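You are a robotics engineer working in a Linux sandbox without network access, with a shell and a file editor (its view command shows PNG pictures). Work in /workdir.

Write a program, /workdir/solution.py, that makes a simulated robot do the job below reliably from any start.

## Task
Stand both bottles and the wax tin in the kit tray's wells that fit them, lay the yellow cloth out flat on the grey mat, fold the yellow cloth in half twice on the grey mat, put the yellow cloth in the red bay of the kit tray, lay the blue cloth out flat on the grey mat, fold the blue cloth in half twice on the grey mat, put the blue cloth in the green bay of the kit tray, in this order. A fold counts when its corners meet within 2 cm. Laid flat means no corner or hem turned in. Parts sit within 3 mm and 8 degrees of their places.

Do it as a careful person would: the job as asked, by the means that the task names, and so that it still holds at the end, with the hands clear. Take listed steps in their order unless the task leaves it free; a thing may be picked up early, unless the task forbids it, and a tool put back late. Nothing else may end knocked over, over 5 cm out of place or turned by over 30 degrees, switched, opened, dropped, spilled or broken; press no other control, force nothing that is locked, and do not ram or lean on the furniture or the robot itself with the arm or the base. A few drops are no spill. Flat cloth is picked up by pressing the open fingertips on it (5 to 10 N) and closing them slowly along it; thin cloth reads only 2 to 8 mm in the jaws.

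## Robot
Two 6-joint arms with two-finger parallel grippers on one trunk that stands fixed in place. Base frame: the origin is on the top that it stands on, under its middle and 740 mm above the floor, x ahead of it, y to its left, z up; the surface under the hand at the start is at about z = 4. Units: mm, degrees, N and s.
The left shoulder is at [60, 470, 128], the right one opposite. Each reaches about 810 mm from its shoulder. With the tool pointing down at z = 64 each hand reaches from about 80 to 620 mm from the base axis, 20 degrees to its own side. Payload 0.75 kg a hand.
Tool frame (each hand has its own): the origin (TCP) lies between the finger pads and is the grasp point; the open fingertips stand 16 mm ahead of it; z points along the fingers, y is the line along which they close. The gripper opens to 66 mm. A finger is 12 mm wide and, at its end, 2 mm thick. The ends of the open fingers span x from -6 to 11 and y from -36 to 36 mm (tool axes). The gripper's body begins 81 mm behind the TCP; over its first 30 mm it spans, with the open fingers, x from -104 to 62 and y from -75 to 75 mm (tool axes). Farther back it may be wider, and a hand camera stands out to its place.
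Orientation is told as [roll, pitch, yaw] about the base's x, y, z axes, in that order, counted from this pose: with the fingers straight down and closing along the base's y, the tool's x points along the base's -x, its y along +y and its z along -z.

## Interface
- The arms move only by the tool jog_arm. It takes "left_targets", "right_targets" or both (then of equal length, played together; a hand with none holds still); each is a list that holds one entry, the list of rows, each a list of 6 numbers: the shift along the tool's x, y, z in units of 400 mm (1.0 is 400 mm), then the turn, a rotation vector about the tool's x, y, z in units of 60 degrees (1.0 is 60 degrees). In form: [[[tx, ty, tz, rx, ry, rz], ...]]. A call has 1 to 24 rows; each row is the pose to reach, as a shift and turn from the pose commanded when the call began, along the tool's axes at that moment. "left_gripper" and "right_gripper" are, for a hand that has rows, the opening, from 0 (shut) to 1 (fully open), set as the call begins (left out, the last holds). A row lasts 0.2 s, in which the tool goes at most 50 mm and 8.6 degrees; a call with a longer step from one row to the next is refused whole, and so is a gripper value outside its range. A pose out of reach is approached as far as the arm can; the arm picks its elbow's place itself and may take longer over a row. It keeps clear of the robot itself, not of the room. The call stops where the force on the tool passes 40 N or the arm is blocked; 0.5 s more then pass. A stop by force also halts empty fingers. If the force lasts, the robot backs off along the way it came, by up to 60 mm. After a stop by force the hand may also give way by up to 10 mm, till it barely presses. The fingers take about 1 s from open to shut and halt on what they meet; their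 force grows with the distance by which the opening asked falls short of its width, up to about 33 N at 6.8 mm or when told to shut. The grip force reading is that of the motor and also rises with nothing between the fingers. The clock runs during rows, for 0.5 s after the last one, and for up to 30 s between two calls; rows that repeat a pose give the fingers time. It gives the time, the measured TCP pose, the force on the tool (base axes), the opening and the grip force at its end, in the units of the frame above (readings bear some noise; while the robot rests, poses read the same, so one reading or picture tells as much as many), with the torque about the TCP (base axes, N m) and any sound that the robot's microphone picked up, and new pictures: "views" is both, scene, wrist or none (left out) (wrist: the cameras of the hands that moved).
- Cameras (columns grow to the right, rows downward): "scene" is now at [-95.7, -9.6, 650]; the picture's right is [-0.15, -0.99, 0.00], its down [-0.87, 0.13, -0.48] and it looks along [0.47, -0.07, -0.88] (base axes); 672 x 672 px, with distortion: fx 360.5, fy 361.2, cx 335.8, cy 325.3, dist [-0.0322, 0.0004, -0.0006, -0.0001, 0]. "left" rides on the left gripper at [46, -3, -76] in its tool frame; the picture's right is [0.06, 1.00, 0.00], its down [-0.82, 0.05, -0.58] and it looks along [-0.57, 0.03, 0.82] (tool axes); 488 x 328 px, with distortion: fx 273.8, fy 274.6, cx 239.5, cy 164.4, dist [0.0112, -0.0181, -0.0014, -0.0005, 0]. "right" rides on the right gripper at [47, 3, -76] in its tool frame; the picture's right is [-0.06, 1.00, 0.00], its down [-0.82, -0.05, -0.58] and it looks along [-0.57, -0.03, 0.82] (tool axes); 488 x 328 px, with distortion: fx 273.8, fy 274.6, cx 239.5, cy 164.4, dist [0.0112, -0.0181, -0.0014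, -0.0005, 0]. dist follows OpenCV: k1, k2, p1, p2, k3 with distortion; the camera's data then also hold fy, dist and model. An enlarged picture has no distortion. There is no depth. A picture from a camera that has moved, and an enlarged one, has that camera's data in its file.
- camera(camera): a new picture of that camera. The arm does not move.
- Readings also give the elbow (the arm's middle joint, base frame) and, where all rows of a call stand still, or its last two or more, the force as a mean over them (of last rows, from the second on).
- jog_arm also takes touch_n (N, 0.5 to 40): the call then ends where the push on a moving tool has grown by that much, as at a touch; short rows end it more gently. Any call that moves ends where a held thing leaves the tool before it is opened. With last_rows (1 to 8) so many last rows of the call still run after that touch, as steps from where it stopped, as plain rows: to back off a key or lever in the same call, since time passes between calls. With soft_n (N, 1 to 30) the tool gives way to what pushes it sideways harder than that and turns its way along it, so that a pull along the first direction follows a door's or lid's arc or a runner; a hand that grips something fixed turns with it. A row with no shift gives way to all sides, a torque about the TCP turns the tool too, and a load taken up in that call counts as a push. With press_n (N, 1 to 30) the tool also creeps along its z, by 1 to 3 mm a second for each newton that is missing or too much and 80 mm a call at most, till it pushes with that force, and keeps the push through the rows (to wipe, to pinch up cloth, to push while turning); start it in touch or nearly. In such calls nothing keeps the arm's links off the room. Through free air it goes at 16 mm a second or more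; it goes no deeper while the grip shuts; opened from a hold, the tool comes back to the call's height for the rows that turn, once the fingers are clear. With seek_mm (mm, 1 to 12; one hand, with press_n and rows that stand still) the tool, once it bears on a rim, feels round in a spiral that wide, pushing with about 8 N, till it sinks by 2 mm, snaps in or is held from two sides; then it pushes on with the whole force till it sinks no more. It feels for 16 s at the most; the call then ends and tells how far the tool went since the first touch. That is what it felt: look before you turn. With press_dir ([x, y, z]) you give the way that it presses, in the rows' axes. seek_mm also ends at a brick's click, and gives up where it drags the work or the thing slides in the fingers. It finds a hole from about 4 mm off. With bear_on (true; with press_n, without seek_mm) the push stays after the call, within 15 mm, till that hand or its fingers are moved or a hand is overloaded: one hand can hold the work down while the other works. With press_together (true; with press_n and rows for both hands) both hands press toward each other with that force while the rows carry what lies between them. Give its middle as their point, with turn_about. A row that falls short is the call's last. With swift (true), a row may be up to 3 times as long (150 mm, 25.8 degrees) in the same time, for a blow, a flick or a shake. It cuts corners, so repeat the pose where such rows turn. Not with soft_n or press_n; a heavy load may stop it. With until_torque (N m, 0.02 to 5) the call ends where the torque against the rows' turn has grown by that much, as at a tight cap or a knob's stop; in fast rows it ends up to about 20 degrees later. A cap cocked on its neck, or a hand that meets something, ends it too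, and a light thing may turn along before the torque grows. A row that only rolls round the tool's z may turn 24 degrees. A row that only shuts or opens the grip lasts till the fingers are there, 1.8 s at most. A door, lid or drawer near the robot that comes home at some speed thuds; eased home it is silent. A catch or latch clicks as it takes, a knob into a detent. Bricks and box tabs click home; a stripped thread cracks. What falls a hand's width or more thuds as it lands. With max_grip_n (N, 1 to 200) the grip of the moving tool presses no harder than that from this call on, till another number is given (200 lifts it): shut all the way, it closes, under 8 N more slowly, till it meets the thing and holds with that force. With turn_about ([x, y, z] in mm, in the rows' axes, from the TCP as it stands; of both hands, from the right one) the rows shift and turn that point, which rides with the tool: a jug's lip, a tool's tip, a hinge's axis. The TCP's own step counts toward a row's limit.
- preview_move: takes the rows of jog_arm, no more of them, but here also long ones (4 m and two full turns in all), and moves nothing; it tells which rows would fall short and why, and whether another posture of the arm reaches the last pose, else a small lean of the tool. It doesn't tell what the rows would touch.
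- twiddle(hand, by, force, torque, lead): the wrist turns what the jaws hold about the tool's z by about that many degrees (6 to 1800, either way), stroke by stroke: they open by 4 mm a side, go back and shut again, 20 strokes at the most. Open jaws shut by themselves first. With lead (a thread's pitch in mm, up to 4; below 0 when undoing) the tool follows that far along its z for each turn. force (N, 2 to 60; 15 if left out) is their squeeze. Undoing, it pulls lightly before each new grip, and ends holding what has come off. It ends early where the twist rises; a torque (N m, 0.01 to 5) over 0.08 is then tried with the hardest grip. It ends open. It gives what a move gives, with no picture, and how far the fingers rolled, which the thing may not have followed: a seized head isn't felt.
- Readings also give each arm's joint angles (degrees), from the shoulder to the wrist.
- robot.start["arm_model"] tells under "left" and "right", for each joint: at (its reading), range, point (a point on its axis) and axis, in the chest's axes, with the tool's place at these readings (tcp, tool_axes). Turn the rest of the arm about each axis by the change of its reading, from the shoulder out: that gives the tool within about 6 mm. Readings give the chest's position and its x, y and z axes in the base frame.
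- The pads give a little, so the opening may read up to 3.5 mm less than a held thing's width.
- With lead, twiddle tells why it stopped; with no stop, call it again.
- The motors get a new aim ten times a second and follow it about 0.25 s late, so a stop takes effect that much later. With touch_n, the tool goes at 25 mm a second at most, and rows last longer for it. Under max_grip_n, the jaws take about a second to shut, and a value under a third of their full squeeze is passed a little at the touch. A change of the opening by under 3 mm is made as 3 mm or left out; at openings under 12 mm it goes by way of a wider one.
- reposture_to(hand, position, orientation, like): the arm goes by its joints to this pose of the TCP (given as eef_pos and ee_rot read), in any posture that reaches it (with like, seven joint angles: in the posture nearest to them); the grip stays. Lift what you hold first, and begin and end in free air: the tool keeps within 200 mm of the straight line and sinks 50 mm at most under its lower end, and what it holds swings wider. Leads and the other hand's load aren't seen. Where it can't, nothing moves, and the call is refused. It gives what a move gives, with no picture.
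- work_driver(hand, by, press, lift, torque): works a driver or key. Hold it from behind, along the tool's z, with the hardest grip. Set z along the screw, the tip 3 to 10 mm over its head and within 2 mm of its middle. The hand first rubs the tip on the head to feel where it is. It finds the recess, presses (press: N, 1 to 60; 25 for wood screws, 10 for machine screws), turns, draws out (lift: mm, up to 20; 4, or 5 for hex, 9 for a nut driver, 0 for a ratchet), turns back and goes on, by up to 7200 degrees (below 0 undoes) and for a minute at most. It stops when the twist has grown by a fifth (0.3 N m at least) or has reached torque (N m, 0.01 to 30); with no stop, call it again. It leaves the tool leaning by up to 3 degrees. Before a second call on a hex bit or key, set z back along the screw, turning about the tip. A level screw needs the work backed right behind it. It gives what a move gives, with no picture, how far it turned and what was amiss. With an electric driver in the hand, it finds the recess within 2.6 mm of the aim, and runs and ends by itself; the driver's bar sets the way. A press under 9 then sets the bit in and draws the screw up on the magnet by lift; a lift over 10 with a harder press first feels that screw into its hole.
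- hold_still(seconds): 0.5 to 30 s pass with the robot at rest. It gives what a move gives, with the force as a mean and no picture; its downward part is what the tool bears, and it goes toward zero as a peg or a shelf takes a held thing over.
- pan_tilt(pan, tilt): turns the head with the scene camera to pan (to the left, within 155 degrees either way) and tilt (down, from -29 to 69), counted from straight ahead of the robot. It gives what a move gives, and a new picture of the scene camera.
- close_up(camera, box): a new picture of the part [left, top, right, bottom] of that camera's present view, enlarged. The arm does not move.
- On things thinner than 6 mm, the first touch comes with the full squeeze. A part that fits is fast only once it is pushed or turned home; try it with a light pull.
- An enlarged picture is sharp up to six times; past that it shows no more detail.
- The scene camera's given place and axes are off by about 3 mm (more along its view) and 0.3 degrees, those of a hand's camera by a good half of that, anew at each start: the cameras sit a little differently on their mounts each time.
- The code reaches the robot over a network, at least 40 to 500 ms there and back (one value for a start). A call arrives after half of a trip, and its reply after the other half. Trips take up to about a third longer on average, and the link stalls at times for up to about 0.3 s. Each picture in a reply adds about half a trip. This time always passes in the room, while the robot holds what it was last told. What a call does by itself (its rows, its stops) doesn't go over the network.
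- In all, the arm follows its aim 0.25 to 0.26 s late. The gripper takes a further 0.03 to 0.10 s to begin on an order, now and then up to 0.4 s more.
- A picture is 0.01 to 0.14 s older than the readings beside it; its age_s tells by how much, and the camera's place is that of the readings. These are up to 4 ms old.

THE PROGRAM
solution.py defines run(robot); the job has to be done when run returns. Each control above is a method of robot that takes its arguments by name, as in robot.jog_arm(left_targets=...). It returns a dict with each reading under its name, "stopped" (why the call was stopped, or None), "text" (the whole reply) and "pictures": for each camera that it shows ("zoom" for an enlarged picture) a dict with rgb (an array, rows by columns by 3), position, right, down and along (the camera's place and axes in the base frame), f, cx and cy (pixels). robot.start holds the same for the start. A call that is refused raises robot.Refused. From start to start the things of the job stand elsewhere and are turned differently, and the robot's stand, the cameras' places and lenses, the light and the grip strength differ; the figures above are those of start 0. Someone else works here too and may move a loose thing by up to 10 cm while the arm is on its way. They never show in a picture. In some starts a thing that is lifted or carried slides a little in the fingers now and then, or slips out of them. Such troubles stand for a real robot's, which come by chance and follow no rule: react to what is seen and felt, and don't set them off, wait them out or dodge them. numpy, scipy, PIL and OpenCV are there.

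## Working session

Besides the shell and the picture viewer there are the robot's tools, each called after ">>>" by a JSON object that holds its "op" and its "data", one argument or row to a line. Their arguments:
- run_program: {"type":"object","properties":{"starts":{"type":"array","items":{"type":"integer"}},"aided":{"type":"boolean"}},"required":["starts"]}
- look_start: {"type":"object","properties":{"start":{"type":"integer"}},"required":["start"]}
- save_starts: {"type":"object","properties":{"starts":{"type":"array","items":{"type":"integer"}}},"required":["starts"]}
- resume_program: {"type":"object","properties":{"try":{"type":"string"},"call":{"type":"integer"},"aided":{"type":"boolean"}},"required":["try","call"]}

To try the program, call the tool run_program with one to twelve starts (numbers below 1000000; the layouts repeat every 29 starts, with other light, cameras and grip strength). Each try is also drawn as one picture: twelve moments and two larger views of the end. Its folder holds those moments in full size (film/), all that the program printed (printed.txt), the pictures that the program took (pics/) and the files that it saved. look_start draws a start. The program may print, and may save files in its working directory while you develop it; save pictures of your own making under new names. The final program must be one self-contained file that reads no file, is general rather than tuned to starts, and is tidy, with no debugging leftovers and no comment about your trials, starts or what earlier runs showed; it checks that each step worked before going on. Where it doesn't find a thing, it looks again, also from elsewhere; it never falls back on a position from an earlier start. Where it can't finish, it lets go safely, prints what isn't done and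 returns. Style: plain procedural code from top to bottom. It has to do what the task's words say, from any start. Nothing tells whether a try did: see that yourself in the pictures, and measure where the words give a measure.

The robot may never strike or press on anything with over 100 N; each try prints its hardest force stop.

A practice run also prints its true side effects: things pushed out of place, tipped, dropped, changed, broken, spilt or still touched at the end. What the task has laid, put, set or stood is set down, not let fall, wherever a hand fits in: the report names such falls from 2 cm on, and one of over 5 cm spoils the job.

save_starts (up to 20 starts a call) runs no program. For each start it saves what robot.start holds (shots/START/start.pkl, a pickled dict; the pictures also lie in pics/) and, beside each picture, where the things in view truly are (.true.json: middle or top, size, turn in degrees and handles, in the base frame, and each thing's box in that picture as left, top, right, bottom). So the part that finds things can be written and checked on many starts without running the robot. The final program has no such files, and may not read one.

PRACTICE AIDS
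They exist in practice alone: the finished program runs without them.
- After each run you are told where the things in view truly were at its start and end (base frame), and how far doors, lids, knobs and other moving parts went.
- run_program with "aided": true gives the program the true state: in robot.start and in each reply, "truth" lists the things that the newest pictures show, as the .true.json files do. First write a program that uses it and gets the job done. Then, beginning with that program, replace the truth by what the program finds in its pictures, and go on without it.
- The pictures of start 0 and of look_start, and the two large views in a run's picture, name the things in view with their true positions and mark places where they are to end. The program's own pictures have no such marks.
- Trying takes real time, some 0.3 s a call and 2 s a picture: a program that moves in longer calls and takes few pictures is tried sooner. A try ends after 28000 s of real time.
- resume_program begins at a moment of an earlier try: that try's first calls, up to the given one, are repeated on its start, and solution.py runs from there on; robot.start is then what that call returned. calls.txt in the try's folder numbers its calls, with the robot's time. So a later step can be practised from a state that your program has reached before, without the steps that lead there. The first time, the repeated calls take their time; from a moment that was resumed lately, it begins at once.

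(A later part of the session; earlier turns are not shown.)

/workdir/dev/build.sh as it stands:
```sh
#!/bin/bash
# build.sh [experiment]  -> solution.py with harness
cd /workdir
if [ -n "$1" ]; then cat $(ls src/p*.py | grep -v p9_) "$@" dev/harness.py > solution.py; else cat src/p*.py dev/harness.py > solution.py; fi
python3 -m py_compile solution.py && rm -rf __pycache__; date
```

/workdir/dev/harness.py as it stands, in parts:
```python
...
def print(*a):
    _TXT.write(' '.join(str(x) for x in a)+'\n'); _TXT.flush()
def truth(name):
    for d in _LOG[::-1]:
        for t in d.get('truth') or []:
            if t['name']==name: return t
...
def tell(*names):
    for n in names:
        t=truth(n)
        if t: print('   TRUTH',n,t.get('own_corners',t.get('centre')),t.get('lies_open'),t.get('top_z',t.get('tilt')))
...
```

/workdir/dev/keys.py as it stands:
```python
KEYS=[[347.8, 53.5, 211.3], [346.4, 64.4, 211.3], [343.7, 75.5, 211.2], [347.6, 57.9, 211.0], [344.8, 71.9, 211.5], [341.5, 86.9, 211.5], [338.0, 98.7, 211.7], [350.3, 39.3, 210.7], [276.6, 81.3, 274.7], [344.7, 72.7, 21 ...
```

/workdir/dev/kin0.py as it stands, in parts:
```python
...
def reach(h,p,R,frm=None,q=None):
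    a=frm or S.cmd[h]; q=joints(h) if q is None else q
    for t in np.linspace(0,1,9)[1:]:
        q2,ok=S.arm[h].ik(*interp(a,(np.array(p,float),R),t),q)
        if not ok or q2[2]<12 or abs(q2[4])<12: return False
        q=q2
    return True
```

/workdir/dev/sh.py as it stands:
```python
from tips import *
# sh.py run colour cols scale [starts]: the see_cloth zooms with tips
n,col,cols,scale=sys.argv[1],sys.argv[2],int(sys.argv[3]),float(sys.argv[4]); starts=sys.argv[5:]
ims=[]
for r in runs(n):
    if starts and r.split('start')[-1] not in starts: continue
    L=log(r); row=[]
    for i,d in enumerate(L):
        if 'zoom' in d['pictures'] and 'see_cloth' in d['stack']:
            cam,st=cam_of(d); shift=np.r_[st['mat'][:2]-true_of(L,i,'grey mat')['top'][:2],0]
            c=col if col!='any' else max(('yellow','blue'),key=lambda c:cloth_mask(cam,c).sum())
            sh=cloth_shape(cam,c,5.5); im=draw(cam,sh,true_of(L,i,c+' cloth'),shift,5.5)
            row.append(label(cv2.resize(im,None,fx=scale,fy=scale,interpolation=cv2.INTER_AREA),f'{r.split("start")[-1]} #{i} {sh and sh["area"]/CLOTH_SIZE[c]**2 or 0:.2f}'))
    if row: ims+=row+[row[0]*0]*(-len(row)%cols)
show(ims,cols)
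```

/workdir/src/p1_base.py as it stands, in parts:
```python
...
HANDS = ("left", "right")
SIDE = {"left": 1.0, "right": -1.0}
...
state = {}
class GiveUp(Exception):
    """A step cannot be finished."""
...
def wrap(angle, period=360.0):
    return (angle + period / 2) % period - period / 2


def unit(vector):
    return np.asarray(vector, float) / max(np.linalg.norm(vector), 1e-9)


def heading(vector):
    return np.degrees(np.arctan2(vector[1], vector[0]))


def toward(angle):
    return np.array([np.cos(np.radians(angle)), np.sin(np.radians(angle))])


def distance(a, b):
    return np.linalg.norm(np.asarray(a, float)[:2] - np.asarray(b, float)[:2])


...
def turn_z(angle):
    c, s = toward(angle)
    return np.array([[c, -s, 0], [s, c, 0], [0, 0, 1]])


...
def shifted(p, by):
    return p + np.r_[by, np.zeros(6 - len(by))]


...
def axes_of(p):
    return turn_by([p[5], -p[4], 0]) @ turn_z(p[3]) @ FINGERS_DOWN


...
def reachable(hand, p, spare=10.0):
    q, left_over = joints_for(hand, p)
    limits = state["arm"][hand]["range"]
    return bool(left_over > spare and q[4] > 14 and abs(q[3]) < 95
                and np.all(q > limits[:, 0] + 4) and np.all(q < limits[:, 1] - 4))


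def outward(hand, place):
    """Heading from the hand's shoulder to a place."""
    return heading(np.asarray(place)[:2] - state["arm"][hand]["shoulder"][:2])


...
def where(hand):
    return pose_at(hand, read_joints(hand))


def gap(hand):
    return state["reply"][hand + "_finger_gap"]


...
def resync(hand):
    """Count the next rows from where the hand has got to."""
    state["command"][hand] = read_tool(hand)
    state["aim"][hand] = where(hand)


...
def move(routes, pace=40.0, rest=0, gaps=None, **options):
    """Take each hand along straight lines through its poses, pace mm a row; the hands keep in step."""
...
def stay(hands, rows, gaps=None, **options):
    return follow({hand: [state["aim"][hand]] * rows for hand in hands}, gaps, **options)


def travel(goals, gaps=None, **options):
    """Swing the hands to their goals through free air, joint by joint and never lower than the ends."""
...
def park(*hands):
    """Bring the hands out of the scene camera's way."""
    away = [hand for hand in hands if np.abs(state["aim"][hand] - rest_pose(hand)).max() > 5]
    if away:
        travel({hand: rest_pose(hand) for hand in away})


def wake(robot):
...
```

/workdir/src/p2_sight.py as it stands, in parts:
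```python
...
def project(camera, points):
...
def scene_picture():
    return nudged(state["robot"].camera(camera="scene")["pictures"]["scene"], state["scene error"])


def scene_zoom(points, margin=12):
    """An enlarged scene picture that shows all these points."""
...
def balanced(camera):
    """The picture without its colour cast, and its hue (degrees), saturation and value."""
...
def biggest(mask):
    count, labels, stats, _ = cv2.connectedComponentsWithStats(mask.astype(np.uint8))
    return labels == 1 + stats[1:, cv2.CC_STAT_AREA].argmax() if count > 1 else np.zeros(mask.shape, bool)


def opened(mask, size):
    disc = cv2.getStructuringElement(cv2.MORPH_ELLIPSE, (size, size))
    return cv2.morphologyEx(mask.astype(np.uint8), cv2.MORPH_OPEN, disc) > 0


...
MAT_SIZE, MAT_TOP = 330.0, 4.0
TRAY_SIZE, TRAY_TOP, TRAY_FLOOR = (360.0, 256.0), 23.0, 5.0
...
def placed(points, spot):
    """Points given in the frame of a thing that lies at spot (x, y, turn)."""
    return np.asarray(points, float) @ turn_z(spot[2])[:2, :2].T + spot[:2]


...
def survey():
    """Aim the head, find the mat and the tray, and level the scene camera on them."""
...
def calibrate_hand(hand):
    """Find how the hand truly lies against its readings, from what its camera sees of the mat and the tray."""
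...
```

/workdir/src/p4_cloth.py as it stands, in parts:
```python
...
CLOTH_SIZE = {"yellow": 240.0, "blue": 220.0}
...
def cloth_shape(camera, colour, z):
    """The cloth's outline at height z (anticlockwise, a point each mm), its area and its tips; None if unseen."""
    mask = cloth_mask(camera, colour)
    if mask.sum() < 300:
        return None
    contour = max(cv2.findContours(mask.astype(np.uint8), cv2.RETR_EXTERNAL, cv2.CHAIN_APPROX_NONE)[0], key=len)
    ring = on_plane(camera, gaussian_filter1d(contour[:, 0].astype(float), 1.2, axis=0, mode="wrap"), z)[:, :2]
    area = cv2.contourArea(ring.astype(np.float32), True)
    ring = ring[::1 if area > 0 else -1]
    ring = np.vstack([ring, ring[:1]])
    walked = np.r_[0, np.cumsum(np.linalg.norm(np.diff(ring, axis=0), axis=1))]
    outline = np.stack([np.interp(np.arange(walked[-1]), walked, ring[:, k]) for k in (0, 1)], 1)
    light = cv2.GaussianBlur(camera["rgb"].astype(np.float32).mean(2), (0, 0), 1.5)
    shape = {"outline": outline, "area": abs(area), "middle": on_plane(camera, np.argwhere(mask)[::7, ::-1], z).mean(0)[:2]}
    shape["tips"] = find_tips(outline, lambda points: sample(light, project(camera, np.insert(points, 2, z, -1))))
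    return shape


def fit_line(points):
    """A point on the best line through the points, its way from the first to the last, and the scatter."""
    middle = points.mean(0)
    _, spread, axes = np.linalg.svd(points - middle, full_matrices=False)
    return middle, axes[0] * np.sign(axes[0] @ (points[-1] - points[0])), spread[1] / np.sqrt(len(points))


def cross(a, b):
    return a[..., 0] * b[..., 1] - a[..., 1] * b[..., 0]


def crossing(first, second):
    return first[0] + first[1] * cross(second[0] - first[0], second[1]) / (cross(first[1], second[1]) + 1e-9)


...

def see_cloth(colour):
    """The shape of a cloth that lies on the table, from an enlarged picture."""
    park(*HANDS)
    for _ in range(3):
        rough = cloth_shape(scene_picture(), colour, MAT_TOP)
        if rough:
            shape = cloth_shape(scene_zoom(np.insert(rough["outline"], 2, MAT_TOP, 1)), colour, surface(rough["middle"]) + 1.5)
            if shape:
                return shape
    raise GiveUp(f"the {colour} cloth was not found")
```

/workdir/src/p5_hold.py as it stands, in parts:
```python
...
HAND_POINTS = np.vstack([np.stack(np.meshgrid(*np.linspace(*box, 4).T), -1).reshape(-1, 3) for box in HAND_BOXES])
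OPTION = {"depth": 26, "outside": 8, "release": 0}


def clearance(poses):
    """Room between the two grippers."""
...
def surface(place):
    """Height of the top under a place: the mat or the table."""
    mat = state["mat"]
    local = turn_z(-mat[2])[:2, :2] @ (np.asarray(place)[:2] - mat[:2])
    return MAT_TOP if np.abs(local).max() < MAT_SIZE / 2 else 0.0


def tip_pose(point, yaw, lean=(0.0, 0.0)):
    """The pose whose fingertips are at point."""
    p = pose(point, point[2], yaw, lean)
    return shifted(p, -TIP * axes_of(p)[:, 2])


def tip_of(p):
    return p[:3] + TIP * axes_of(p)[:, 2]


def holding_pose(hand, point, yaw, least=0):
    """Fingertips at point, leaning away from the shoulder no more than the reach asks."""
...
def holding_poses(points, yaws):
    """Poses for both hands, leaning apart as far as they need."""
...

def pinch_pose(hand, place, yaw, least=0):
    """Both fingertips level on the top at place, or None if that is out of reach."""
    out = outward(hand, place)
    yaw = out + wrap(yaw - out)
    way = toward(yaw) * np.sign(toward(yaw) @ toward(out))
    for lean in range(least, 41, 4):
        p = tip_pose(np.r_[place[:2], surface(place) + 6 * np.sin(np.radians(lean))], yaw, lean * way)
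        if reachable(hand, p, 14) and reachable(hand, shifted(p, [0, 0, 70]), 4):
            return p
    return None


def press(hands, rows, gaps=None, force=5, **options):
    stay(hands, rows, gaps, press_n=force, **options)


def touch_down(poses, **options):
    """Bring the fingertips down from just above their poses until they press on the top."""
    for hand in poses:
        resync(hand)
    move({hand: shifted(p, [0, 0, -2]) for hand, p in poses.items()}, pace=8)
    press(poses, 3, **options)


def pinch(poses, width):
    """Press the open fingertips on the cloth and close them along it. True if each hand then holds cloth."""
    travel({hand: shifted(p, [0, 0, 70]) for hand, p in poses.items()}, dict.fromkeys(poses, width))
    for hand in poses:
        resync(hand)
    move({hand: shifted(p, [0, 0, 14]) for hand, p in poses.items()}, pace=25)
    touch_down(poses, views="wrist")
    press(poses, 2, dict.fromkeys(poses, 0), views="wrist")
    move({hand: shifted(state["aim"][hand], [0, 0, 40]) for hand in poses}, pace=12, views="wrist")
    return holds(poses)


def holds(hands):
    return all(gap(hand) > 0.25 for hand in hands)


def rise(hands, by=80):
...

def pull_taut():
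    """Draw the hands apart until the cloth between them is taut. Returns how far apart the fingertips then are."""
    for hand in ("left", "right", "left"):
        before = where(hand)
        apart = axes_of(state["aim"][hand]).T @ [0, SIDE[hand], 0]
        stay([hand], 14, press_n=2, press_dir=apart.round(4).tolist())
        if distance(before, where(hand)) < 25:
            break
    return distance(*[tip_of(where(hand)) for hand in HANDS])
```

View /workdir/view/a.png

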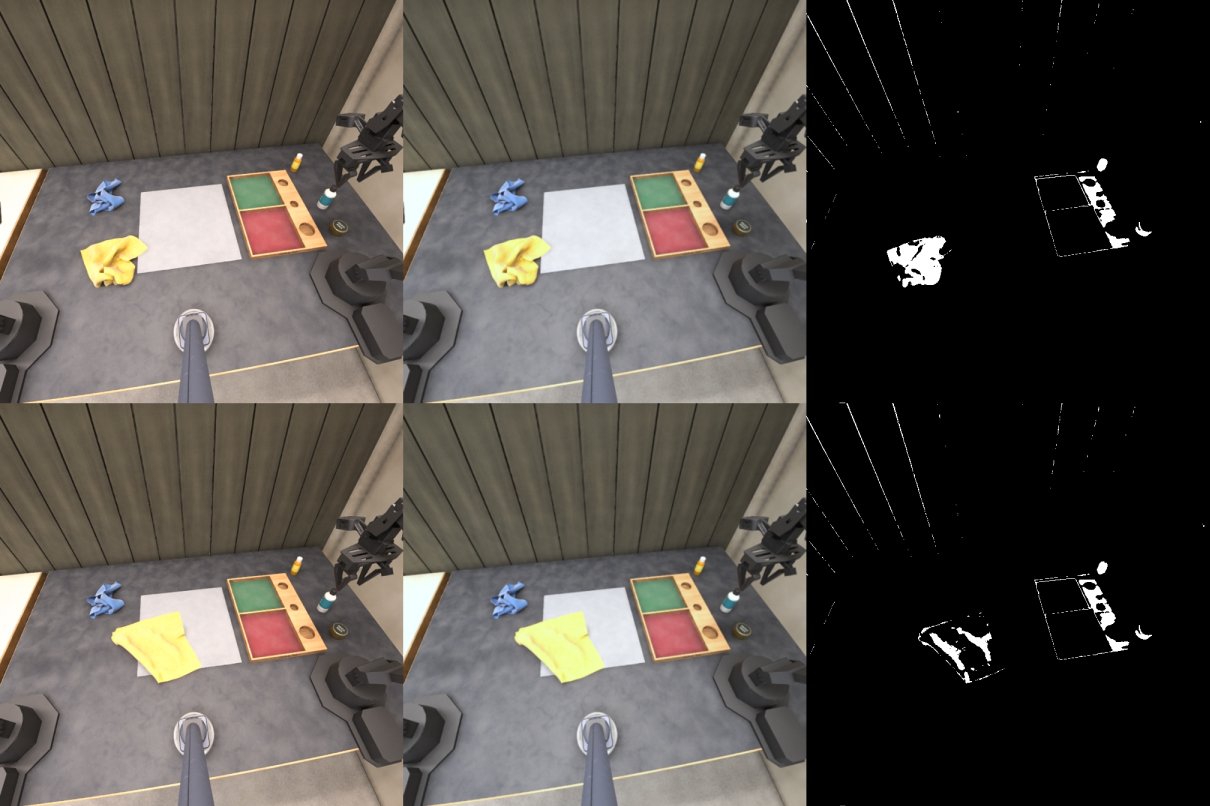

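```bash
cd /workdir; python3 - <<'E'
s=open('src/p4_cloth.py').read()
a=s.index('CLOTH_SIZE'); b=s.index('    if mask.sum() < 300')
s=s[:a]+'''CLOTH_SIZE = {"yellow": 250.0, "blue": 220.0}


def region_mask(camera, corners):
    """The pixels that show the inside of a polygon."""
    border = np.vstack([np.linspace(a, b, 12) for a, b in zip(corners, np.roll(corners, -1, 0))])
    mask = np.zeros(camera["rgb"].shape[:2], np.uint8)
    return cv2.fillPoly(mask, [project(camera, border).round().astype(np.int32)], 1) > 0


def free_table():
    """The table to the left of the tray."""
    near, far = placed([[-TRAY_SIZE[0] / 2, TRAY_SIZE[1] / 2 + 4], [TRAY_SIZE[0] / 2, TRAY_SIZE[1] / 2 + 4]], state["tray"])
    return np.insert([[10, near[1]], near, far, [745, far[1]], [745, 560], [10, 560]], 2, 0, 1)


def cloth_mask(camera, colour, region):
    _, hue, saturation, value = balanced(camera)
    if colour == "yellow":
        mask = (hue > 34) & (hue < 85) & (saturation > 0.24) & (value > 0.15)
    else:
        mask = (hue > 195) & (hue < 240) & (saturation > 0.22) & (value > 0.12)
    return biggest(opened(mask & region_mask(camera, region), 3))


def cloth_shape(camera, colour, z, region):
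    """The cloth's outline at height z (anticlockwise, a point each mm), its area and its tips; None if unseen."""
    mask = cloth_mask(camera, colour, region)
'''+s[b:]
a=s.index('def see_cloth')
s=s[:a]+'''def quadrilateral(outline):
    """The corners (near left, near right, far right, far left) where the outline's four main sides cross."""
    corners = cv2.boxPoints(cv2.minAreaRect(outline.astype(np.float32))).astype(float)
    corners = corners[np.argsort([(heading(corner - corners.mean(0)) - 90) % 360 for corner in corners])]
    for band in (30, 12, 5):
        lines = []
        for a, b in zip(corners, np.roll(corners, -1, 0)):
            along, off = (outline - a) @ unit(b - a) / distance(a, b), cross(unit(b - a), outline - a)
            near = np.flatnonzero((np.abs(along - 0.5) < 0.38) & (np.abs(off) < band))
            lines.append(fit_line(outline[near[np.argsort(along[near])]]) if len(near) > 20 else (a, unit(b - a)))
        corners = np.array([crossing(lines[k - 1], lines[k]) for k in range(4)])
    return corners


def squared_up(shape):
    """Add to a shape its quadrilateral, the sides' lengths, and how far the outline strays from corners and sides."""
    corners, outline = quadrilateral(shape["outline"]), shape["outline"]
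    ends = list(zip(corners, np.roll(corners, -1, 0)))
    off = np.min([cross(unit(b - a), outline - a) for a, b in ends], 0)
    from_corners = np.linalg.norm(outline[:, None] - corners, axis=2)
    return dict(shape, corners=corners, sides=np.array([distance(a, b) for a, b in ends]), missing=from_corners.min(0),
                ragged=np.abs(off[from_corners.min(1) > 25]).max(initial=0))


def see_cloth(colour, lift=1.5):
    """The shape of a cloth that lies on the table, from an enlarged picture."""
    park(*HANDS)
    for _ in range(3):
        rough = cloth_shape(scene_picture(), colour, MAT_TOP, free_table())
        if rough:
            camera = scene_zoom(np.insert(rough["outline"], 2, MAT_TOP, 1))
            shape = cloth_shape(camera, colour, surface(rough["middle"]) + lift, free_table())
            if shape and shape["area"] > 0.1 * CLOTH_SIZE[colour] ** 2:
                report(colour, squared_up(shape))
                return squared_up(shape)
    raise GiveUp(f"the {colour} cloth was not found")
'''
open('src/p4_cloth.py','w').write(s)

s=open('src/p5_hold.py').read()
s=s.replace('OPTION = {"depth": 26, "outside": 8, "release": 0}\n','OPTION = {}\n')
a=s.index('def pinch_pose'); b=s.index('def pull_taut')
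s=s[:a]+'''def pinch_pose(hand, place, yaw, least=0):
    """Both fingertips level on the top at place, or None if that is out of reach."""
    out = outward(hand, place)
    yaw = out + wrap(yaw - out)
    way = toward(yaw) * np.sign(toward(yaw) @ toward(out))
    for lean in range(least, 41, 4):
        slant = np.sin(np.radians(lean))
        p = tip_pose(np.r_[place[:2] + 12 * slant * way, surface(place) + 6 * slant], yaw, lean * way)
        if reachable(hand, p, 14) and reachable(hand, shifted(p, [0, 0, 70]), 4):
            return p
    return None


def laying_pose(hand, point, yaw, inward, slant):
    """Fingertips at point, slanting along inward, where the cloth lies, as far as the reach allows."""
    out = outward(hand, point)
    yaw = out + wrap(yaw - out)
    options = [(slant - roll + 0.8 * lean, roll * inward + lean * toward(out)) for roll in np.linspace(slant, 0, 4) for lean in range(0, 41, 4)]
    for _, lean in sorted(options, key=lambda option: option[0]):
        p = tip_pose(point, yaw, lean)
        if reachable(hand, p, 14) and (HAND_POINTS[64:] @ axes_of(p)[2]).min() + p[2] > TRAY_TOP + 6:
            return p
    return holding_pose(hand, point, yaw)


def press(hands, rows, gaps=None, force=5, **options):
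    stay(hands, rows, gaps, press_n=force, **options)


def descend(poses, heights, **options):
    """Come down over the poses by way of these heights, making up for the joints' lag on each leg."""
    for height in heights:
        for hand in poses:
            resync(hand)
        move({hand: shifted(p, [0, 0, height]) for hand, p in poses.items()}, pace=max(8, height * 1.5), **(options if height == heights[-1] else {}))


def pinch(poses, width):
    """Press the open fingertips on the cloth and close them along it. True if each hand then holds cloth."""
    travel({hand: shifted(p, [0, 0, 70]) for hand, p in poses.items()}, dict.fromkeys(poses, width))
    descend(poses, (32, 14, -2))
    press(poses, 3, views=OPTION.get("views"))
    press(poses, 2, dict.fromkeys(poses, 0), views=OPTION.get("views"))
    return holds(poses)


def holds(hands):
    return all(gap(hand) > 0.25 for hand in hands)


def rise(hands, by=80):
    move({hand: shifted(state["aim"][hand], [0, 0, by]) for hand in hands}, pace=20)


def let_go(hands):
    """Lower the hands to the top, open them and draw them up."""
    high = [hand for hand in hands if tip_of(where(hand))[2] > 20]
    if high:
        move({hand: holding_pose(hand, np.r_[tip_of(state["aim"][hand])[:2], 10], state["aim"][hand][3]) for hand in high}, pace=20)
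    stay(hands, 3, dict.fromkeys(hands, 24))
    rise(hands)


def set_down(poses, inwards):
    """Bring the held edges down to their poses, open the jaws a little and draw them off outwards."""
    descend(poses, (8, 0), views=OPTION.get("views"))
    stay(poses, 2, dict.fromkeys(poses, 14), views=OPTION.get("views"))
    move({hand: [shifted(state["aim"][hand], np.r_[-far * inwards[hand], up]) for far, up in ((24, 12), (30, 80))] for hand in poses}, pace=15)


'''+s[b:]
open('src/p5_hold.py','w').write(s)
E
cat > src/p6_spread.py <<'E'


# ---------------------------------------------------------------- spreading a cloth

ROUGH_BITE, NEAT_BITE = (32.0, 14.0), (22.0, 8.0)


def corner_pinches(hand, tip, bite):
    """The ways in which a hand can pinch a tip of the cloth, as (cost, pose), best first.

    bite tells how far inside and outside the tip the two fingers come down.
    """
    place = tip["place"] + tip["inward"] * (bite[0] - bite[1]) / 2
    ways = []
    for skew in (0, 25, -25, 50, -50):
        for yaw in heading(tip["inward"]) + skew + np.array([90, -90]):
            for least in (0, 24):
                p = pinch_pose(hand, place, yaw, least)
                if p is not None:
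                    ways.append((abs(skew) / 25 + np.linalg.norm(p[4:]) / 30 + abs(p[3] - outward(hand, place)) / 200, p))
    return sorted(ways, key=lambda way: way[0])


def pair_pinch(tips, bite, turns):
    """The cost and the poses at which the two hands can pinch their tips together and then turn by so much; or None."""
    ways = {hand: [(cost, p) for cost, p in corner_pinches(hand, tips[hand], bite)
                   if abs(p[3] + turns[hand] - outward(hand, state["mat"][:2] + [0, 110 * SIDE[hand]])) < 140] for hand in HANDS}
    for cost, left, right in sorted(((a[0] + b[0], a[1], b[1]) for a in ways["left"] for b in ways["right"]), key=lambda way: way[0]):
        if clearance({"left": left, "right": right}) > 12:
            return cost, {"left": left, "right": right}
    return None


def pair_merit(a, b, size):
    """How likely two tips are neighbouring corners of the cloth."""
    far, way = distance(a["place"], b["place"]), unit(b["place"] - a["place"])
    facing_each_other = min(max(side @ way for side in a["sides"]), max(-side @ way for side in b["sides"]))
    merit = a["clean"] * b["clean"] * (0.5 + 0.5 * np.clip((facing_each_other - 0.7) / 0.25, 0, 1))
    return merit * (0.2 if far > 1.08 * size else min(1, far / size + 0.2))


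def best_pair(tips, size, bite):
    """The best two tips that the hands can take together: (merit, tips, poses), or None."""
    pairs = [(pair_merit(a, b, size), a, b) for a in tips for b in tips
             if a["place"][1] - b["place"][1] > -0.25 * distance(a["place"], b["place"]) and distance(a["place"], b["place"]) > 100]
    best = None
    for merit, a, b in sorted(pairs, key=lambda pair: -pair[0])[:10]:
        if best and best[0] > merit:
            break
        way = pair_pinch({"left": a, "right": b}, bite, dict.fromkeys(HANDS, wrap(90 - heading(a["place"] - b["place"]))))
        if way and (not best or merit / (1 + way[0] / 4) > best[0]):
            best = merit / (1 + way[0] / 4), {"left": a, "right": b}, way[1]
    return best


def corner_tips(shape):
    """The corners of a shape's quadrilateral as tips."""
    corners, tips = shape["corners"], []
    for k, corner in enumerate(corners):
        sides = [unit(corners[k - 3] - corner), unit(corners[k - 1] - corner)]
        tips.append({"place": corner, "sides": sides, "inward": unit(sum(sides)), "clean": 1 / (1 + (shape["missing"][k] / 20) ** 2)})
    return tips


def hang_and_trail(shape, size):
    """Lift the cloth by one tip so that it falls open, and draw it out across the mat."""
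    options = [(tip["clean"] / (1 + cost / 4), hand, tip, p) for tip in shape["tips"] for hand in HANDS
               for cost, p in corner_pinches(hand, tip, ROUGH_BITE)[:1]]
    if not options:
        raise GiveUp("the cloth is out of reach")
    _, hand, tip, p = max(options, key=lambda option: option[0])
    if not pinch({hand: p}, sum(ROUGH_BITE)):
        let_go([hand])
        return []
    mat = state["mat"]
    tail, head = (np.array([215, -110]), np.array([370, 190])) if hand == "left" else (np.array([220, 170]), mat[:2] + [70, -120])
    yaw = outward(hand, head) + wrap(p[3] + heading(tail - head) - heading(tip["inward"]) - outward(hand, head))
    yaw = np.clip(yaw, outward(hand, head) - 110, outward(hand, head) + 110)
    long = 1.36 * size
    move({hand: [shifted(p, [0, 0, 60]), holding_pose(hand, [*(0.8 * p[:2] + 0.2 * tail), long], (p[3] + yaw) / 2),
                 holding_pose(hand, [*tail, long + 20], yaw)]}, pace=30, rest=3)
    move({hand: [holding_pose(hand, [*(tail + share * (head - tail)), z], yaw)
                 for share, z in ((0.2, long - 70), (0.75, 70), (1, 25))]}, pace=25)
    let_go([hand])
    return [(head + 10 * unit(head - tail), tip["clean"])]


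def through(*steps, **options):
    """Move both hands through steps, each of which holds a pose for each hand."""
    return move({hand: [step[hand] for step in steps] for hand in steps[0]}, **options)


def stretch_and_lay(shape, tips, poses, size, bite):
    """Lift the cloth by two tips, stretch it between the hands and draw it down on the mat."""
    if not pinch(poses, sum(bite)):
        let_go(HANDS)
        return []
    mat = state["mat"]
    ends = {hand: tip_of(poses[hand])[:2] for hand in HANDS}
    between, across = (ends["left"] + ends["right"]) / 2, ends["left"] - ends["right"]
    turn, span = wrap(90 - heading(across)), np.linalg.norm(across)
    way = -np.sign(cross(shape["middle"] - between, across))

    def both(middle, z, apart, share=1.0):
        half = apart / 2 * toward(90 - (1 - share) * turn)
        return holding_poses({hand: np.r_[middle + SIDE[hand] * half, z] for hand in HANDS},
                             {hand: poses[hand][3] + share * turn for hand in HANDS})

    over, high = np.array([np.clip(mat[0], 300, 360), mat[1]]), size + 30
    through(*[both(between + share * (over - between), z, span - 16, share)
              for share, z in ((0, 90), (0.25, 190), (0.5, high - 20), (0.75, high), (1, high))], pace=30)
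    span = pull_taut() - 4
    middle = np.array([min(mat[0], 375), mat[1] + max(0, span / 2 - 120)])
    start, end = middle - [way * (size / 2 + 35), 0], middle + [way * (size / 2 - 0.7 * bite[0]), 0]
    print("   SPAN", round(span), "way", way)
    through(both(start - [way * 15, 0], high, span), pace=25, rest=3)
    places = {hand: end + [0, SIDE[hand] * span / 2] for hand in HANDS}
    inwards = {hand: unit([-way, -SIDE[hand]]) for hand in HANDS}

    def laying(z):
        return {hand: laying_pose(hand, np.r_[places[hand], z], poses[hand][3] + turn, inwards[hand], OPTION["slant"]) for hand in HANDS}

    downs = laying(MAT_TOP + 6)
    through(*[both(start + share * (end - start), z, span) for share, z in ((0.05, size - 25), (0.25, size - 60), (0.75, 65))], pace=20)
    if clearance(downs) < 10:
        through(both(end, 22, span), pace=20)
        let_go(HANDS)
    else:
        through({hand: shifted(p, [0, 0, 16]) for hand, p in downs.items()}, pace=20)
        set_down(downs, inwards)
    return [(places[hand] - 15 * inwards[hand], tips[hand]["clean"]) for hand in HANDS]


def on_mat(points, margin=0.0):
    mat = state["mat"]
    return np.abs((np.asarray(points) - mat[:2]) @ turn_z(mat[2])[:2, :2]).max() < MAT_SIZE / 2 - margin


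def nearly_flat(shape, size):
    return np.abs(shape["sides"] / size - 1).max() < 0.08 and shape["area"] > 0.88 * size ** 2


def lies_flat(shape, size):
    return (np.abs(shape["sides"] / size - 1).max() < 0.03 and shape["ragged"] < 8 and shape["missing"].max() < 14
            and on_mat(shape["corners"]))


def spread(colour, rounds=8):
    size, known = CLOTH_SIZE[colour], []
    for _ in range(rounds):
        shape = see_cloth(colour)
        if lies_flat(shape, size):
            return shape
        for tip in shape["tips"]:
            tip["clean"] = max([tip["clean"]] + [0.7 * clean for place, clean in known if distance(place, tip["place"]) < 30])
        tips, bite = (corner_tips(shape), NEAT_BITE) if nearly_flat(shape, size) else (shape["tips"], ROUGH_BITE)
        pair = best_pair(tips, size, bite)
        print("   PAIR", pair and ([t["place"].round().tolist() for t in pair[1].values()], round(pair[0], 3)))
        if pair and (known or pair[0] > 0.1):
            known = stretch_and_lay(shape, pair[1], pair[2], size, bite)
        else:
            known = hang_and_trail(shape, size)
    return see_cloth(colour)
E
cat > src/p7_fold.py <<'E'


# ---------------------------------------------------------------- folding and stowing a cloth

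def fold_across(colour, shape):
    """Lay the far corners on the near ones, with both hands."""
    corners = corner_tips(shape)
    tips, goals = {"left": corners[3], "right": corners[2]}, {"left": corners[0], "right": corners[1]}
    turns = {hand: -90 * SIDE[hand] for hand in HANDS}
    _, poses = pair_pinch(tips, NEAT_BITE, turns)
    if not pinch(poses, sum(NEAT_BITE)):
        let_go(HANDS)
        return False
    starts = {hand: tips[hand]["place"] + NEAT_BITE[0] * tips[hand]["inward"] for hand in HANDS}
    ends = {hand: goals[hand]["place"] + NEAT_BITE[0] * goals[hand]["inward"] for hand in HANDS}
    high = 0.42 * distance(starts["left"], ends["left"])

    def arc(share):
        along, up = (1 - np.cos(np.pi * share)) / 2, np.sin(np.pi * share)
        return holding_poses({hand: np.r_[starts[hand] + along * (ends[hand] - starts[hand]), MAT_TOP + high * up] for hand in HANDS},
                             {hand: poses[hand][3] + along * turns[hand] for hand in HANDS})

    through(*[arc(share) for share in (0.12, 0.25, 0.37, 0.5)], pace=15)
    camera = scene_zoom(np.insert(shape["corners"], 2, 0, 1))
    tell(colour + " cloth")
    downs = {hand: laying_pose(hand, np.r_[ends[hand], MAT_TOP + 7], poses[hand][3] + turns[hand], goals[hand]["inward"], OPTION["slant"])
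             for hand in HANDS}
    through(arc(0.63), arc(0.75), {hand: shifted(p, [0, 0, 20]) for hand, p in downs.items()}, pace=15)
    set_down(downs, {hand: goals[hand]["inward"] for hand in HANDS})
    return True


def fold_along(colour, shape):
    """Lay the right end of the folded cloth on its left end."""
    near_left, near_right, far_right, far_left = shape["corners"]
    share, (depth, outside) = OPTION["share"], OPTION["bite"]
    start, end = near_right + share * (far_right - near_right), near_left + share * (far_left - near_left)
    way = unit(end - start)
    p = pinch_pose("right", start + way * (depth - outside) / 2, heading(way) - 90)
    if not pinch({"right": p}, depth + outside):
        let_go(["right"])
        return False
    start, end = start + depth * way, end - depth * way
    high = 0.42 * distance(start, end)
    arc = [holding_pose("right", np.r_[start + (1 - np.cos(np.pi * share)) / 2 * (end - start), MAT_TOP + high * np.sin(np.pi * share)], p[3])
           for share in (0.12, 0.25, 0.37, 0.5, 0.63, 0.75)]
    down = laying_pose("right", np.r_[end, MAT_TOP + 9], p[3], -way, 0)
    move({"right": arc[:4]}, pace=15)
    scene_zoom(np.insert(shape["corners"], 2, 0, 1))
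    tell(colour + " cloth")
    move({"right": arc[4:] + [shifted(down, [0, 0, 20])]}, pace=15)
    set_down({"right": down}, {"right": -way})
    return True
E
cat >> dev/harness.py <<'E'
def report(colour,shape):
    t=truth(colour+' cloth'); c=np.array(t['own_corners']) if t else np.zeros((4,3))
    D=sorted(round(float(np.linalg.norm(c[i]-c[j]))) for i in range(4) for j in range(i))
    print('   SEEN',colour,'area %.2f'%(shape['area']/CLOTH_SIZE[colour]**2),'sides',shape['sides'].round(),'miss',shape['missing'].round(),'rag %.0f'%shape['ragged'],'| open',t and t['lies_open'],'z',c[:,2],'D',D)
E
cat > dev/e6.py <<'E'
def setup(robot):
    wake(robot); park(*HANDS); survey()
    for h in HANDS[::-1]: calibrate_hand(h)
    state['shift']=np.r_[state['mat'][:2]-truth('grey mat')['top'][:2],0]
def which(robot):
    key=[round(v,1) for v in robot.start['left_eef_pos']]
    return KEYS.index(key) if key in KEYS else 0
def run(robot):
    setup(robot); k=which(robot); colour=('yellow','blue')[k//4%2]
    OPTION.update(slant=(35,0)[k%2],share=(0.3,0.5)[k//2%2],bite=(22,8)); print('   CASE',k,colour,OPTION)
    if colour=='blue' and 0: return
    shape=spread(colour,6)
    if not nearly_flat(shape,CLOTH_SIZE[colour]): return
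    OPTION['views']='wrist'
    if not fold_across(colour,shape): return
    shape=see_cloth(colour,3)
    fold_along(colour,shape)
    see_cloth(colour,5)
E
sed -i 's/cloth_shape(cam,c,5.5)/cloth_shape(cam,c,5.5,free_table())/; s/cloth_mask(cam,c)/cloth_mask(cam,c,free_table())/; s/cam,st=cam_of(d);/cam,st=cam_of(d); state.update(st);/' dev/sh.py
dev/build.sh dev/keys.py dev/e6.py
```

```text
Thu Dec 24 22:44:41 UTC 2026
```

>>> {"op": "run_program", "data": {
  "starts": [0,1,2,3,4,5,6,7],
  "aided": true
}}

```text
start 0: the program ran to its end; ended at 129 s after 59 calls; force stops 0; side effects: none; picture: runs/012_start0/film.png
truly, at the start (base frame, mm): white polish bottle middle [347.0, -538.0, 55.0], turned 105.0 degrees; lemon oil bottle middle [552.0, -510.0, 43.0], turned 119.0 degrees; wax tin middle [234.0, -532.0, 17.0], turned -158.0 degrees; yellow cloth middle [217.0, 231.0, 16.0], its own corners [[189.0, 257.0, 2.0], [171.0, 189.0, 36.0], [260.0, 122.0, 7.0], [281.0, 345.0, 5.0]], 40% lying open; grey mat top [345.0, -10.0, 4.0], turned -90.0 degrees; red bay of the kit tray top [267.0, -297.0, 5.0], turned -90.0 degrees; blue cloth middle [496.0, 291.0, 15.0], its own corners [[422.0, 325.0, 1.0], [485.0, 272.0, 1.0], [597.0, 255.0, 1.0], [527.0, 289.0, 33.0]], 23% lying open; green bay of the kit tray top [444.0, -297.0, 5.0], turned -90.0 degrees; kit tray middle [355.0, -330.0, 12.0], turned -90.0 degrees
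truly, at the end (base frame, mm): white polish bottle middle [347.0, -538.0, 55.0], turned 105.0 degrees; lemon oil bottle middle [552.0, -510.0, 43.0], turned 119.0 degrees; wax tin middle [234.0, -532.0, 17.0], turned -158.0 degrees; yellow cloth middle [352.0, -13.0, 5.0], its own corners [[226.0, 109.0, 19.0], [233.0, -138.0, 5.0], [473.0, -138.0, 5.0], [464.0, 110.0, 7.0]], 96% lying open; grey mat top [345.0, -10.0, 4.0], turned -90.0 degrees; red bay of the kit tray top [267.0, -297.0, 5.0], turned -90.0 degrees; blue cloth middle [496.0, 291.0, 15.0], its own corners [[422.0, 325.0, 1.0], [485.0, 272.0, 1.0], [597.0, 255.0, 1.0], [527.0, 289.0, 33.0]], 23% lying open; green bay of the kit tray top [444.0, -297.0, 5.0], turned -90.0 degrees; kit tray middle [355.0, -330.0, 12.0], turned -90.0 degrees

start 1: the program ran to its end; ended at 290 s after 145 calls; force stops 0; side effects: none; picture: runs/012_start1/film.png
truly, at the start (base frame, mm): white polish bottle middle [180.0, -535.0, 55.0], turned 179.0 degrees; lemon oil bottle middle [386.0, -569.0, 43.0], turned -100.0 degrees; wax tin middle [266.0, -517.0, 17.0], turned 173.0 degrees; yellow cloth middle [287.0, 342.0, 17.0], its own corners [[278.0, 355.0, 1.0], [223.0, 269.0, 18.0], [318.0, 224.0, 1.0], [360.0, 449.0, 5.0]], 41% lying open; grey mat top [395.0, -10.0, 4.0], turned -90.0 degrees; red bay of the kit tray top [317.0, -297.0, 5.0], turned -90.0 degrees; blue cloth middle [554.0, 245.0, 14.0], its own corners [[470.0, 299.0, 1.0], [526.0, 255.0, 1.0], [649.0, 195.0, 1.0], [645.0, 319.0, 1.0]], 30% lying open; green bay of the kit tray top [494.0, -297.0, 5.0], turned -90.0 degrees; kit tray middle [405.0, -330.0, 12.0], turned -90.0 degrees
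truly, at the end (base frame, mm): white polish bottle middle [180.0, -535.0, 55.0], turned 179.0 degrees; lemon oil bottle middle [386.0, -569.0, 43.0], turned -100.0 degrees; wax tin middle [266.0, -517.0, 17.0], turned 173.0 degrees; yellow cloth middle [390.0, -7.0, 5.0], its own corners [[261.0, -122.0, 16.0], [502.0, -132.0, 5.0], [522.0, 111.0, 5.0], [272.0, 123.0, 11.0]], 97% lying open; grey mat top [395.0, -10.0, 4.0], turned -90.0 degrees; red bay of the kit tray top [317.0, -297.0, 5.0], turned -90.0 degrees; blue cloth middle [554.0, 245.0, 14.0], its own corners [[470.0, 299.0, 1.0], [526.0, 255.0, 1.0], [649.0, 195.0, 1.0], [645.0, 319.0, 1.0]], 30% lying open; green bay of the kit tray top [494.0, -297.0, 5.0], turned -90.0 degrees; kit tray middle [405.0, -330.0, 12.0], turned -90.0 degrees

start 2: the program ran to its end; ended at 301 s after 141 calls; force stops 0; side effects: none; picture: runs/012_start2/film.png
truly, at the start (base frame, mm): white polish bottle middle [421.0, -581.0, 55.0], turned -85.0 degrees; lemon oil bottle middle [308.0, -534.0, 43.0], turned -30.0 degrees; wax tin middle [533.0, -538.0, 17.0], turned -53.0 degrees; yellow cloth middle [279.0, 255.0, 16.0], its own corners [[252.0, 277.0, 1.0], [199.0, 187.0, 2.0], [284.0, 133.0, 27.0], [386.0, 299.0, 4.0]], 40% lying open; grey mat top [395.0, -10.0, 4.0], turned -90.0 degrees; red bay of the kit tray top [316.0, -297.0, 5.0], turned -90.0 degrees; blue cloth middle [582.0, 227.0, 14.0], its own corners [[503.0, 284.0, 1.0], [554.0, 233.0, 1.0], [691.0, 173.0, 1.0], [640.0, 319.0, 1.0]], 32% lying open; green bay of the kit tray top [493.0, -297.0, 5.0], turned -90.0 degrees; kit tray middle [405.0, -330.0, 12.0], turned -90.0 degrees
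truly, at the end (base frame, mm): white polish bottle middle [421.0, -581.0, 55.0], turned -85.0 degrees; lemon oil bottle middle [308.0, -534.0, 43.0], turned -30.0 degrees; wax tin middle [533.0, -538.0, 17.0], turned -53.0 degrees; yellow cloth middle [297.0, 37.0, 11.0], its own corners [[243.0, 108.0, 8.0], [221.0, 2.0, 10.0], [249.0, 110.0, 12.0], [243.0, 98.0, 11.0]], 32% lying open; grey mat top [395.0, -10.0, 4.0], turned -90.0 degrees; red bay of the kit tray top [316.0, -297.0, 5.0], turned -90.0 degrees; blue cloth middle [582.0, 227.0, 14.0], its own corners [[503.0, 284.0, 1.0], [554.0, 233.0, 1.0], [691.0, 173.0, 1.0], [640.0, 319.0, 1.0]], 32% lying open; green bay of the kit tray top [493.0, -297.0, 5.0], turned -90.0 degrees; kit tray middle [405.0, -330.0, 12.0], turned -90.0 degrees

start 3: the program ran to its end; ended at 235 s after 126 calls; force stops 0; side effects: none; picture: runs/012_start3/film.png
truly, at the start (base frame, mm): white polish bottle middle [267.0, -634.0, 55.0], turned 23.0 degrees; lemon oil bottle middle [460.0, -589.0, 43.0], turned 18.0 degrees; wax tin middle [583.0, -597.0, 17.0], turned -161.0 degrees; yellow cloth middle [246.0, 256.0, 15.0], its own corners [[248.0, 259.0, 1.0], [169.0, 234.0, 30.0], [237.0, 137.0, 1.0], [350.0, 284.0, 2.0]], 39% lying open; grey mat top [395.0, -60.0, 4.0], turned -90.0 degrees; red bay of the kit tray top [316.0, -347.0, 5.0], turned -90.0 degrees; blue cloth middle [548.0, 212.0, 15.0], its own corners [[459.0, 218.0, 1.0], [532.0, 197.0, 1.0], [639.0, 176.0, 1.0], [615.0, 298.0, 1.0]], 29% lying open; green bay of the kit tray top [493.0, -347.0, 5.0], turned -90.0 degrees; kit tray middle [405.0, -380.0, 12.0], turned -90.0 degrees
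truly, at the end (base frame, mm): white polish bottle middle [267.0, -634.0, 55.0], turned 23.0 degrees; lemon oil bottle middle [460.0, -589.0, 43.0], turned 18.0 degrees; wax tin middle [583.0, -597.0, 17.0], turned -161.0 degrees; yellow cloth middle [303.0, 6.0, 9.0], its own corners [[249.0, 74.0, 12.0], [257.0, 86.0, 8.0], [251.0, 83.0, 10.0], [209.0, -42.0, 1.0]], 34% lying open; grey mat top [395.0, -60.0, 4.0], turned -90.0 degrees; red bay of the kit tray top [316.0, -347.0, 5.0], turned -90.0 degrees; blue cloth middle [548.0, 212.0, 15.0], its own corners [[459.0, 218.0, 1.0], [532.0, 197.0, 1.0], [639.0, 176.0, 1.0], [615.0, 298.0, 1.0]], 29% lying open; green bay of the kit tray top [493.0, -347.0, 5.0], turned -90.0 degrees; kit tray middle [405.0, -380.0, 12.0], turned -90.0 degrees

start 4: the program ran to its end; ended at 245 s after 125 calls; force stops 0; side effects: none; picture: runs/012_start4/film.png
truly, at the start (base frame, mm): white polish bottle middle [380.0, -519.0, 55.0], turned 83.0 degrees; lemon oil bottle middle [202.0, -551.0, 43.0], turned 93.0 degrees; wax tin middle [645.0, -528.0, 17.0], turned -30.0 degrees; yellow cloth middle [286.0, 326.0, 14.0], its own corners [[270.0, 340.0, 1.0], [186.0, 272.0, 2.0], [279.0, 204.0, 1.0], [377.0, 380.0, 1.0]], 43% lying open; grey mat top [395.0, -10.0, 4.0], turned -90.0 degrees; red bay of the kit tray top [316.0, -297.0, 5.0], turned -90.0 degrees; blue cloth middle [549.0, 260.0, 17.0], its own corners [[480.0, 307.0, 1.0], [532.0, 247.0, 1.0], [611.0, 166.0, 1.0], [550.0, 234.0, 42.0]], 25% lying open; green bay of the kit tray top [493.0, -297.0, 5.0], turned -90.0 degrees; kit tray middle [405.0, -330.0, 12.0], turned -90.0 degrees
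truly, at the end (base frame, mm): white polish bottle middle [380.0, -519.0, 55.0], turned 83.0 degrees; lemon oil bottle middle [202.0, -551.0, 43.0], turned 93.0 degrees; wax tin middle [645.0, -528.0, 17.0], turned -30.0 degrees; yellow cloth middle [286.0, 326.0, 14.0], its own corners [[270.0, 340.0, 1.0], [186.0, 272.0, 2.0], [279.0, 204.0, 1.0], [377.0, 380.0, 1.0]], 43% lying open; grey mat top [395.0, -10.0, 4.0], turned -90.0 degrees; red bay of the kit tray top [316.0, -297.0, 5.0], turned -90.0 degrees; blue cloth middle [291.0, 66.0, 13.0], its own corners [[224.0, -55.0, 1.0], [263.0, 19.0, 5.0], [378.0, 226.0, 12.0], [229.0, 47.0, 1.0]], 41% lying open; green bay of the kit tray top [493.0, -297.0, 5.0], turned -90.0 degrees; kit tray middle [405.0, -330.0, 12.0], turned -90.0 degrees

start 5: the program ran to its end; ended at 263 s after 133 calls; force stops 0; side effects: none; picture: runs/012_start5/film.png
truly, at the start (base frame, mm): white polish bottle middle [129.0, -585.0, 55.0], turned -157.0 degrees; lemon oil bottle middle [321.0, -529.0, 43.0], turned -172.0 degrees; wax tin middle [471.0, -537.0, 17.0], turned 169.0 degrees; yellow cloth middle [137.0, 248.0, 16.0], its own corners [[136.0, 261.0, 1.0], [64.0, 190.0, 21.0], [114.0, 141.0, 6.0], [254.0, 308.0, 2.0]], 40% lying open; grey mat top [295.0, -10.0, 4.0], turned -90.0 degrees; red bay of the kit tray top [216.0, -297.0, 5.0], turned -90.0 degrees; blue cloth middle [465.0, 251.0, 14.0], its own corners [[390.0, 305.0, 1.0], [450.0, 246.0, 1.0], [547.0, 201.0, 1.0], [549.0, 335.0, 1.0]], 31% lying open; green bay of the kit tray top [393.0, -297.0, 5.0], turned -90.0 degrees
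truly, at the end (base frame, mm): white polish bottle middle [129.0, -585.0, 55.0], turned -157.0 degrees; lemon oil bottle middle [321.0, -529.0, 43.0], turned -172.0 degrees; wax tin middle [471.0, -537.0, 17.0], turned 169.0 degrees; yellow cloth middle [137.0, 248.0, 16.0], its own corners [[136.0, 261.0, 1.0], [64.0, 190.0, 21.0], [114.0, 141.0, 6.0], [254.0, 308.0, 2.0]], 40% lying open; grey mat top [295.0, -10.0, 4.0], turned -90.0 degrees; red bay of the kit tray top [216.0, -297.0, 5.0], turned -90.0 degrees; blue cloth middle [270.0, -18.0, 6.0], its own corners [[145.0, -135.0, 20.0], [371.0, -136.0, 5.0], [397.0, 95.0, 19.0], [164.0, 91.0, 5.0]], 97% lying open; green bay of the kit tray top [393.0, -297.0, 5.0], turned -90.0 degrees; kit tray middle [305.0, -330.0, 12.0], turned -90.0 degrees

start 6: the program ran to its end; ended at 277 s after 138 calls; force stops 0; side effects: none; picture: runs/012_start6/film.png
truly, at the start (base frame, mm): white polish bottle middle [371.0, -511.0, 55.0], turned -114.0 degrees; lemon oil bottle middle [472.0, -568.0, 43.0], turned 166.0 degrees; wax tin middle [204.0, -515.0, 17.0], turned -61.0 degrees; yellow cloth middle [264.0, 292.0, 15.0], its own corners [[224.0, 283.0, 1.0], [223.0, 194.0, 2.0], [325.0, 186.0, 8.0], [317.0, 374.0, 1.0]], 42% lying open; grey mat top [395.0, -10.0, 4.0], turned -90.0 degrees; red bay of the kit tray top [316.0, -297.0, 5.0], turned -90.0 degrees; blue cloth middle [568.0, 302.0, 15.0], its own corners [[482.0, 286.0, 1.0], [562.0, 287.0, 1.0], [677.0, 333.0, 1.0], [564.0, 417.0, 1.0]], 32% lying open; green bay of the kit tray top [493.0, -297.0, 5.0], turned -90.0 degrees; kit tray middle [405.0, -330.0, 12.0], turned -90.0 degrees
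truly, at the end (base frame, mm): white polish bottle middle [371.0, -511.0, 55.0], turned -114.0 degrees; lemon oil bottle middle [472.0, -568.0, 43.0], turned 166.0 degrees; wax tin middle [204.0, -515.0, 17.0], turned -61.0 degrees; yellow cloth middle [264.0, 292.0, 15.0], its own corners [[224.0, 283.0, 1.0], [223.0, 194.0, 2.0], [326.0, 185.0, 5.0], [317.0, 374.0, 1.0]], 42% lying open; grey mat top [395.0, -10.0, 4.0], turned -90.0 degrees; red bay of the kit tray top [316.0, -297.0, 5.0], turned -90.0 degrees; blue cloth middle [359.0, -19.0, 5.0], its own corners [[239.0, -148.0, 13.0], [472.0, -120.0, 5.0], [467.0, 114.0, 18.0], [230.0, 93.0, 4.0]], 97% lying open; green bay of the kit tray top [493.0, -297.0, 5.0], turned -90.0 degrees; kit tray middle [405.0, -330.0, 12.0], turned -90.0 degrees

start 7: the program ran to its end; ended at 276 s after 134 calls; force stops 0; side effects: none; picture: runs/012_start7/film.png
truly, at the start (base frame, mm): white polish bottle middle [375.0, -566.0, 55.0], turned -136.0 degrees; lemon oil bottle middle [516.0, -588.0, 43.0], turned 52.0 degrees; wax tin middle [211.0, -581.0, 17.0], turned 179.0 degrees; yellow cloth middle [177.0, 240.0, 17.0], its own corners [[174.0, 234.0, 1.0], [105.0, 203.0, 21.0], [241.0, 139.0, 1.0], [244.0, 333.0, 1.0]], 37% lying open; grey mat top [345.0, -60.0, 4.0], turned -90.0 degrees; red bay of the kit tray top [266.0, -347.0, 5.0], turned -90.0 degrees; blue cloth middle [478.0, 209.0, 13.0], its own corners [[403.0, 249.0, 3.0], [473.0, 192.0, 0.0], [562.0, 168.0, 1.0], [550.0, 290.0, 14.0]], 26% lying open; green bay of the kit tray top [443.0, -347.0, 5.0], turned -90.0 degrees; kit tray middle [355.0, -380.0, 12.0], turned -90.0 degrees
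truly, at the end (base frame, mm): white polish bottle middle [375.0, -566.0, 55.0], turned -136.0 degrees; lemon oil bottle middle [516.0, -588.0, 43.0], turned 52.0 degrees; wax tin middle [211.0, -581.0, 17.0], turned 179.0 degrees; yellow cloth middle [177.0, 240.0, 17.0], its own corners [[174.0, 234.0, 1.0], [105.0, 203.0, 21.0], [241.0, 139.0, 1.0], [244.0, 333.0, 1.0]], 37% lying open; grey mat top [345.0, -60.0, 4.0], turned -90.0 degrees; red bay of the kit tray top [266.0, -347.0, 5.0], turned -90.0 degrees; blue cloth middle [328.0, -66.0, 5.0], its own corners [[198.0, -188.0, 14.0], [436.0, -181.0, 5.0], [457.0, 53.0, 16.0], [212.0, 57.0, 5.0]], 98% lying open; green bay of the kit tray top [443.0, -347.0, 5.0], turned -90.0 degrees; kit tray middle [355.0, -380.0, 12.0], turned -90.0 degrees
```

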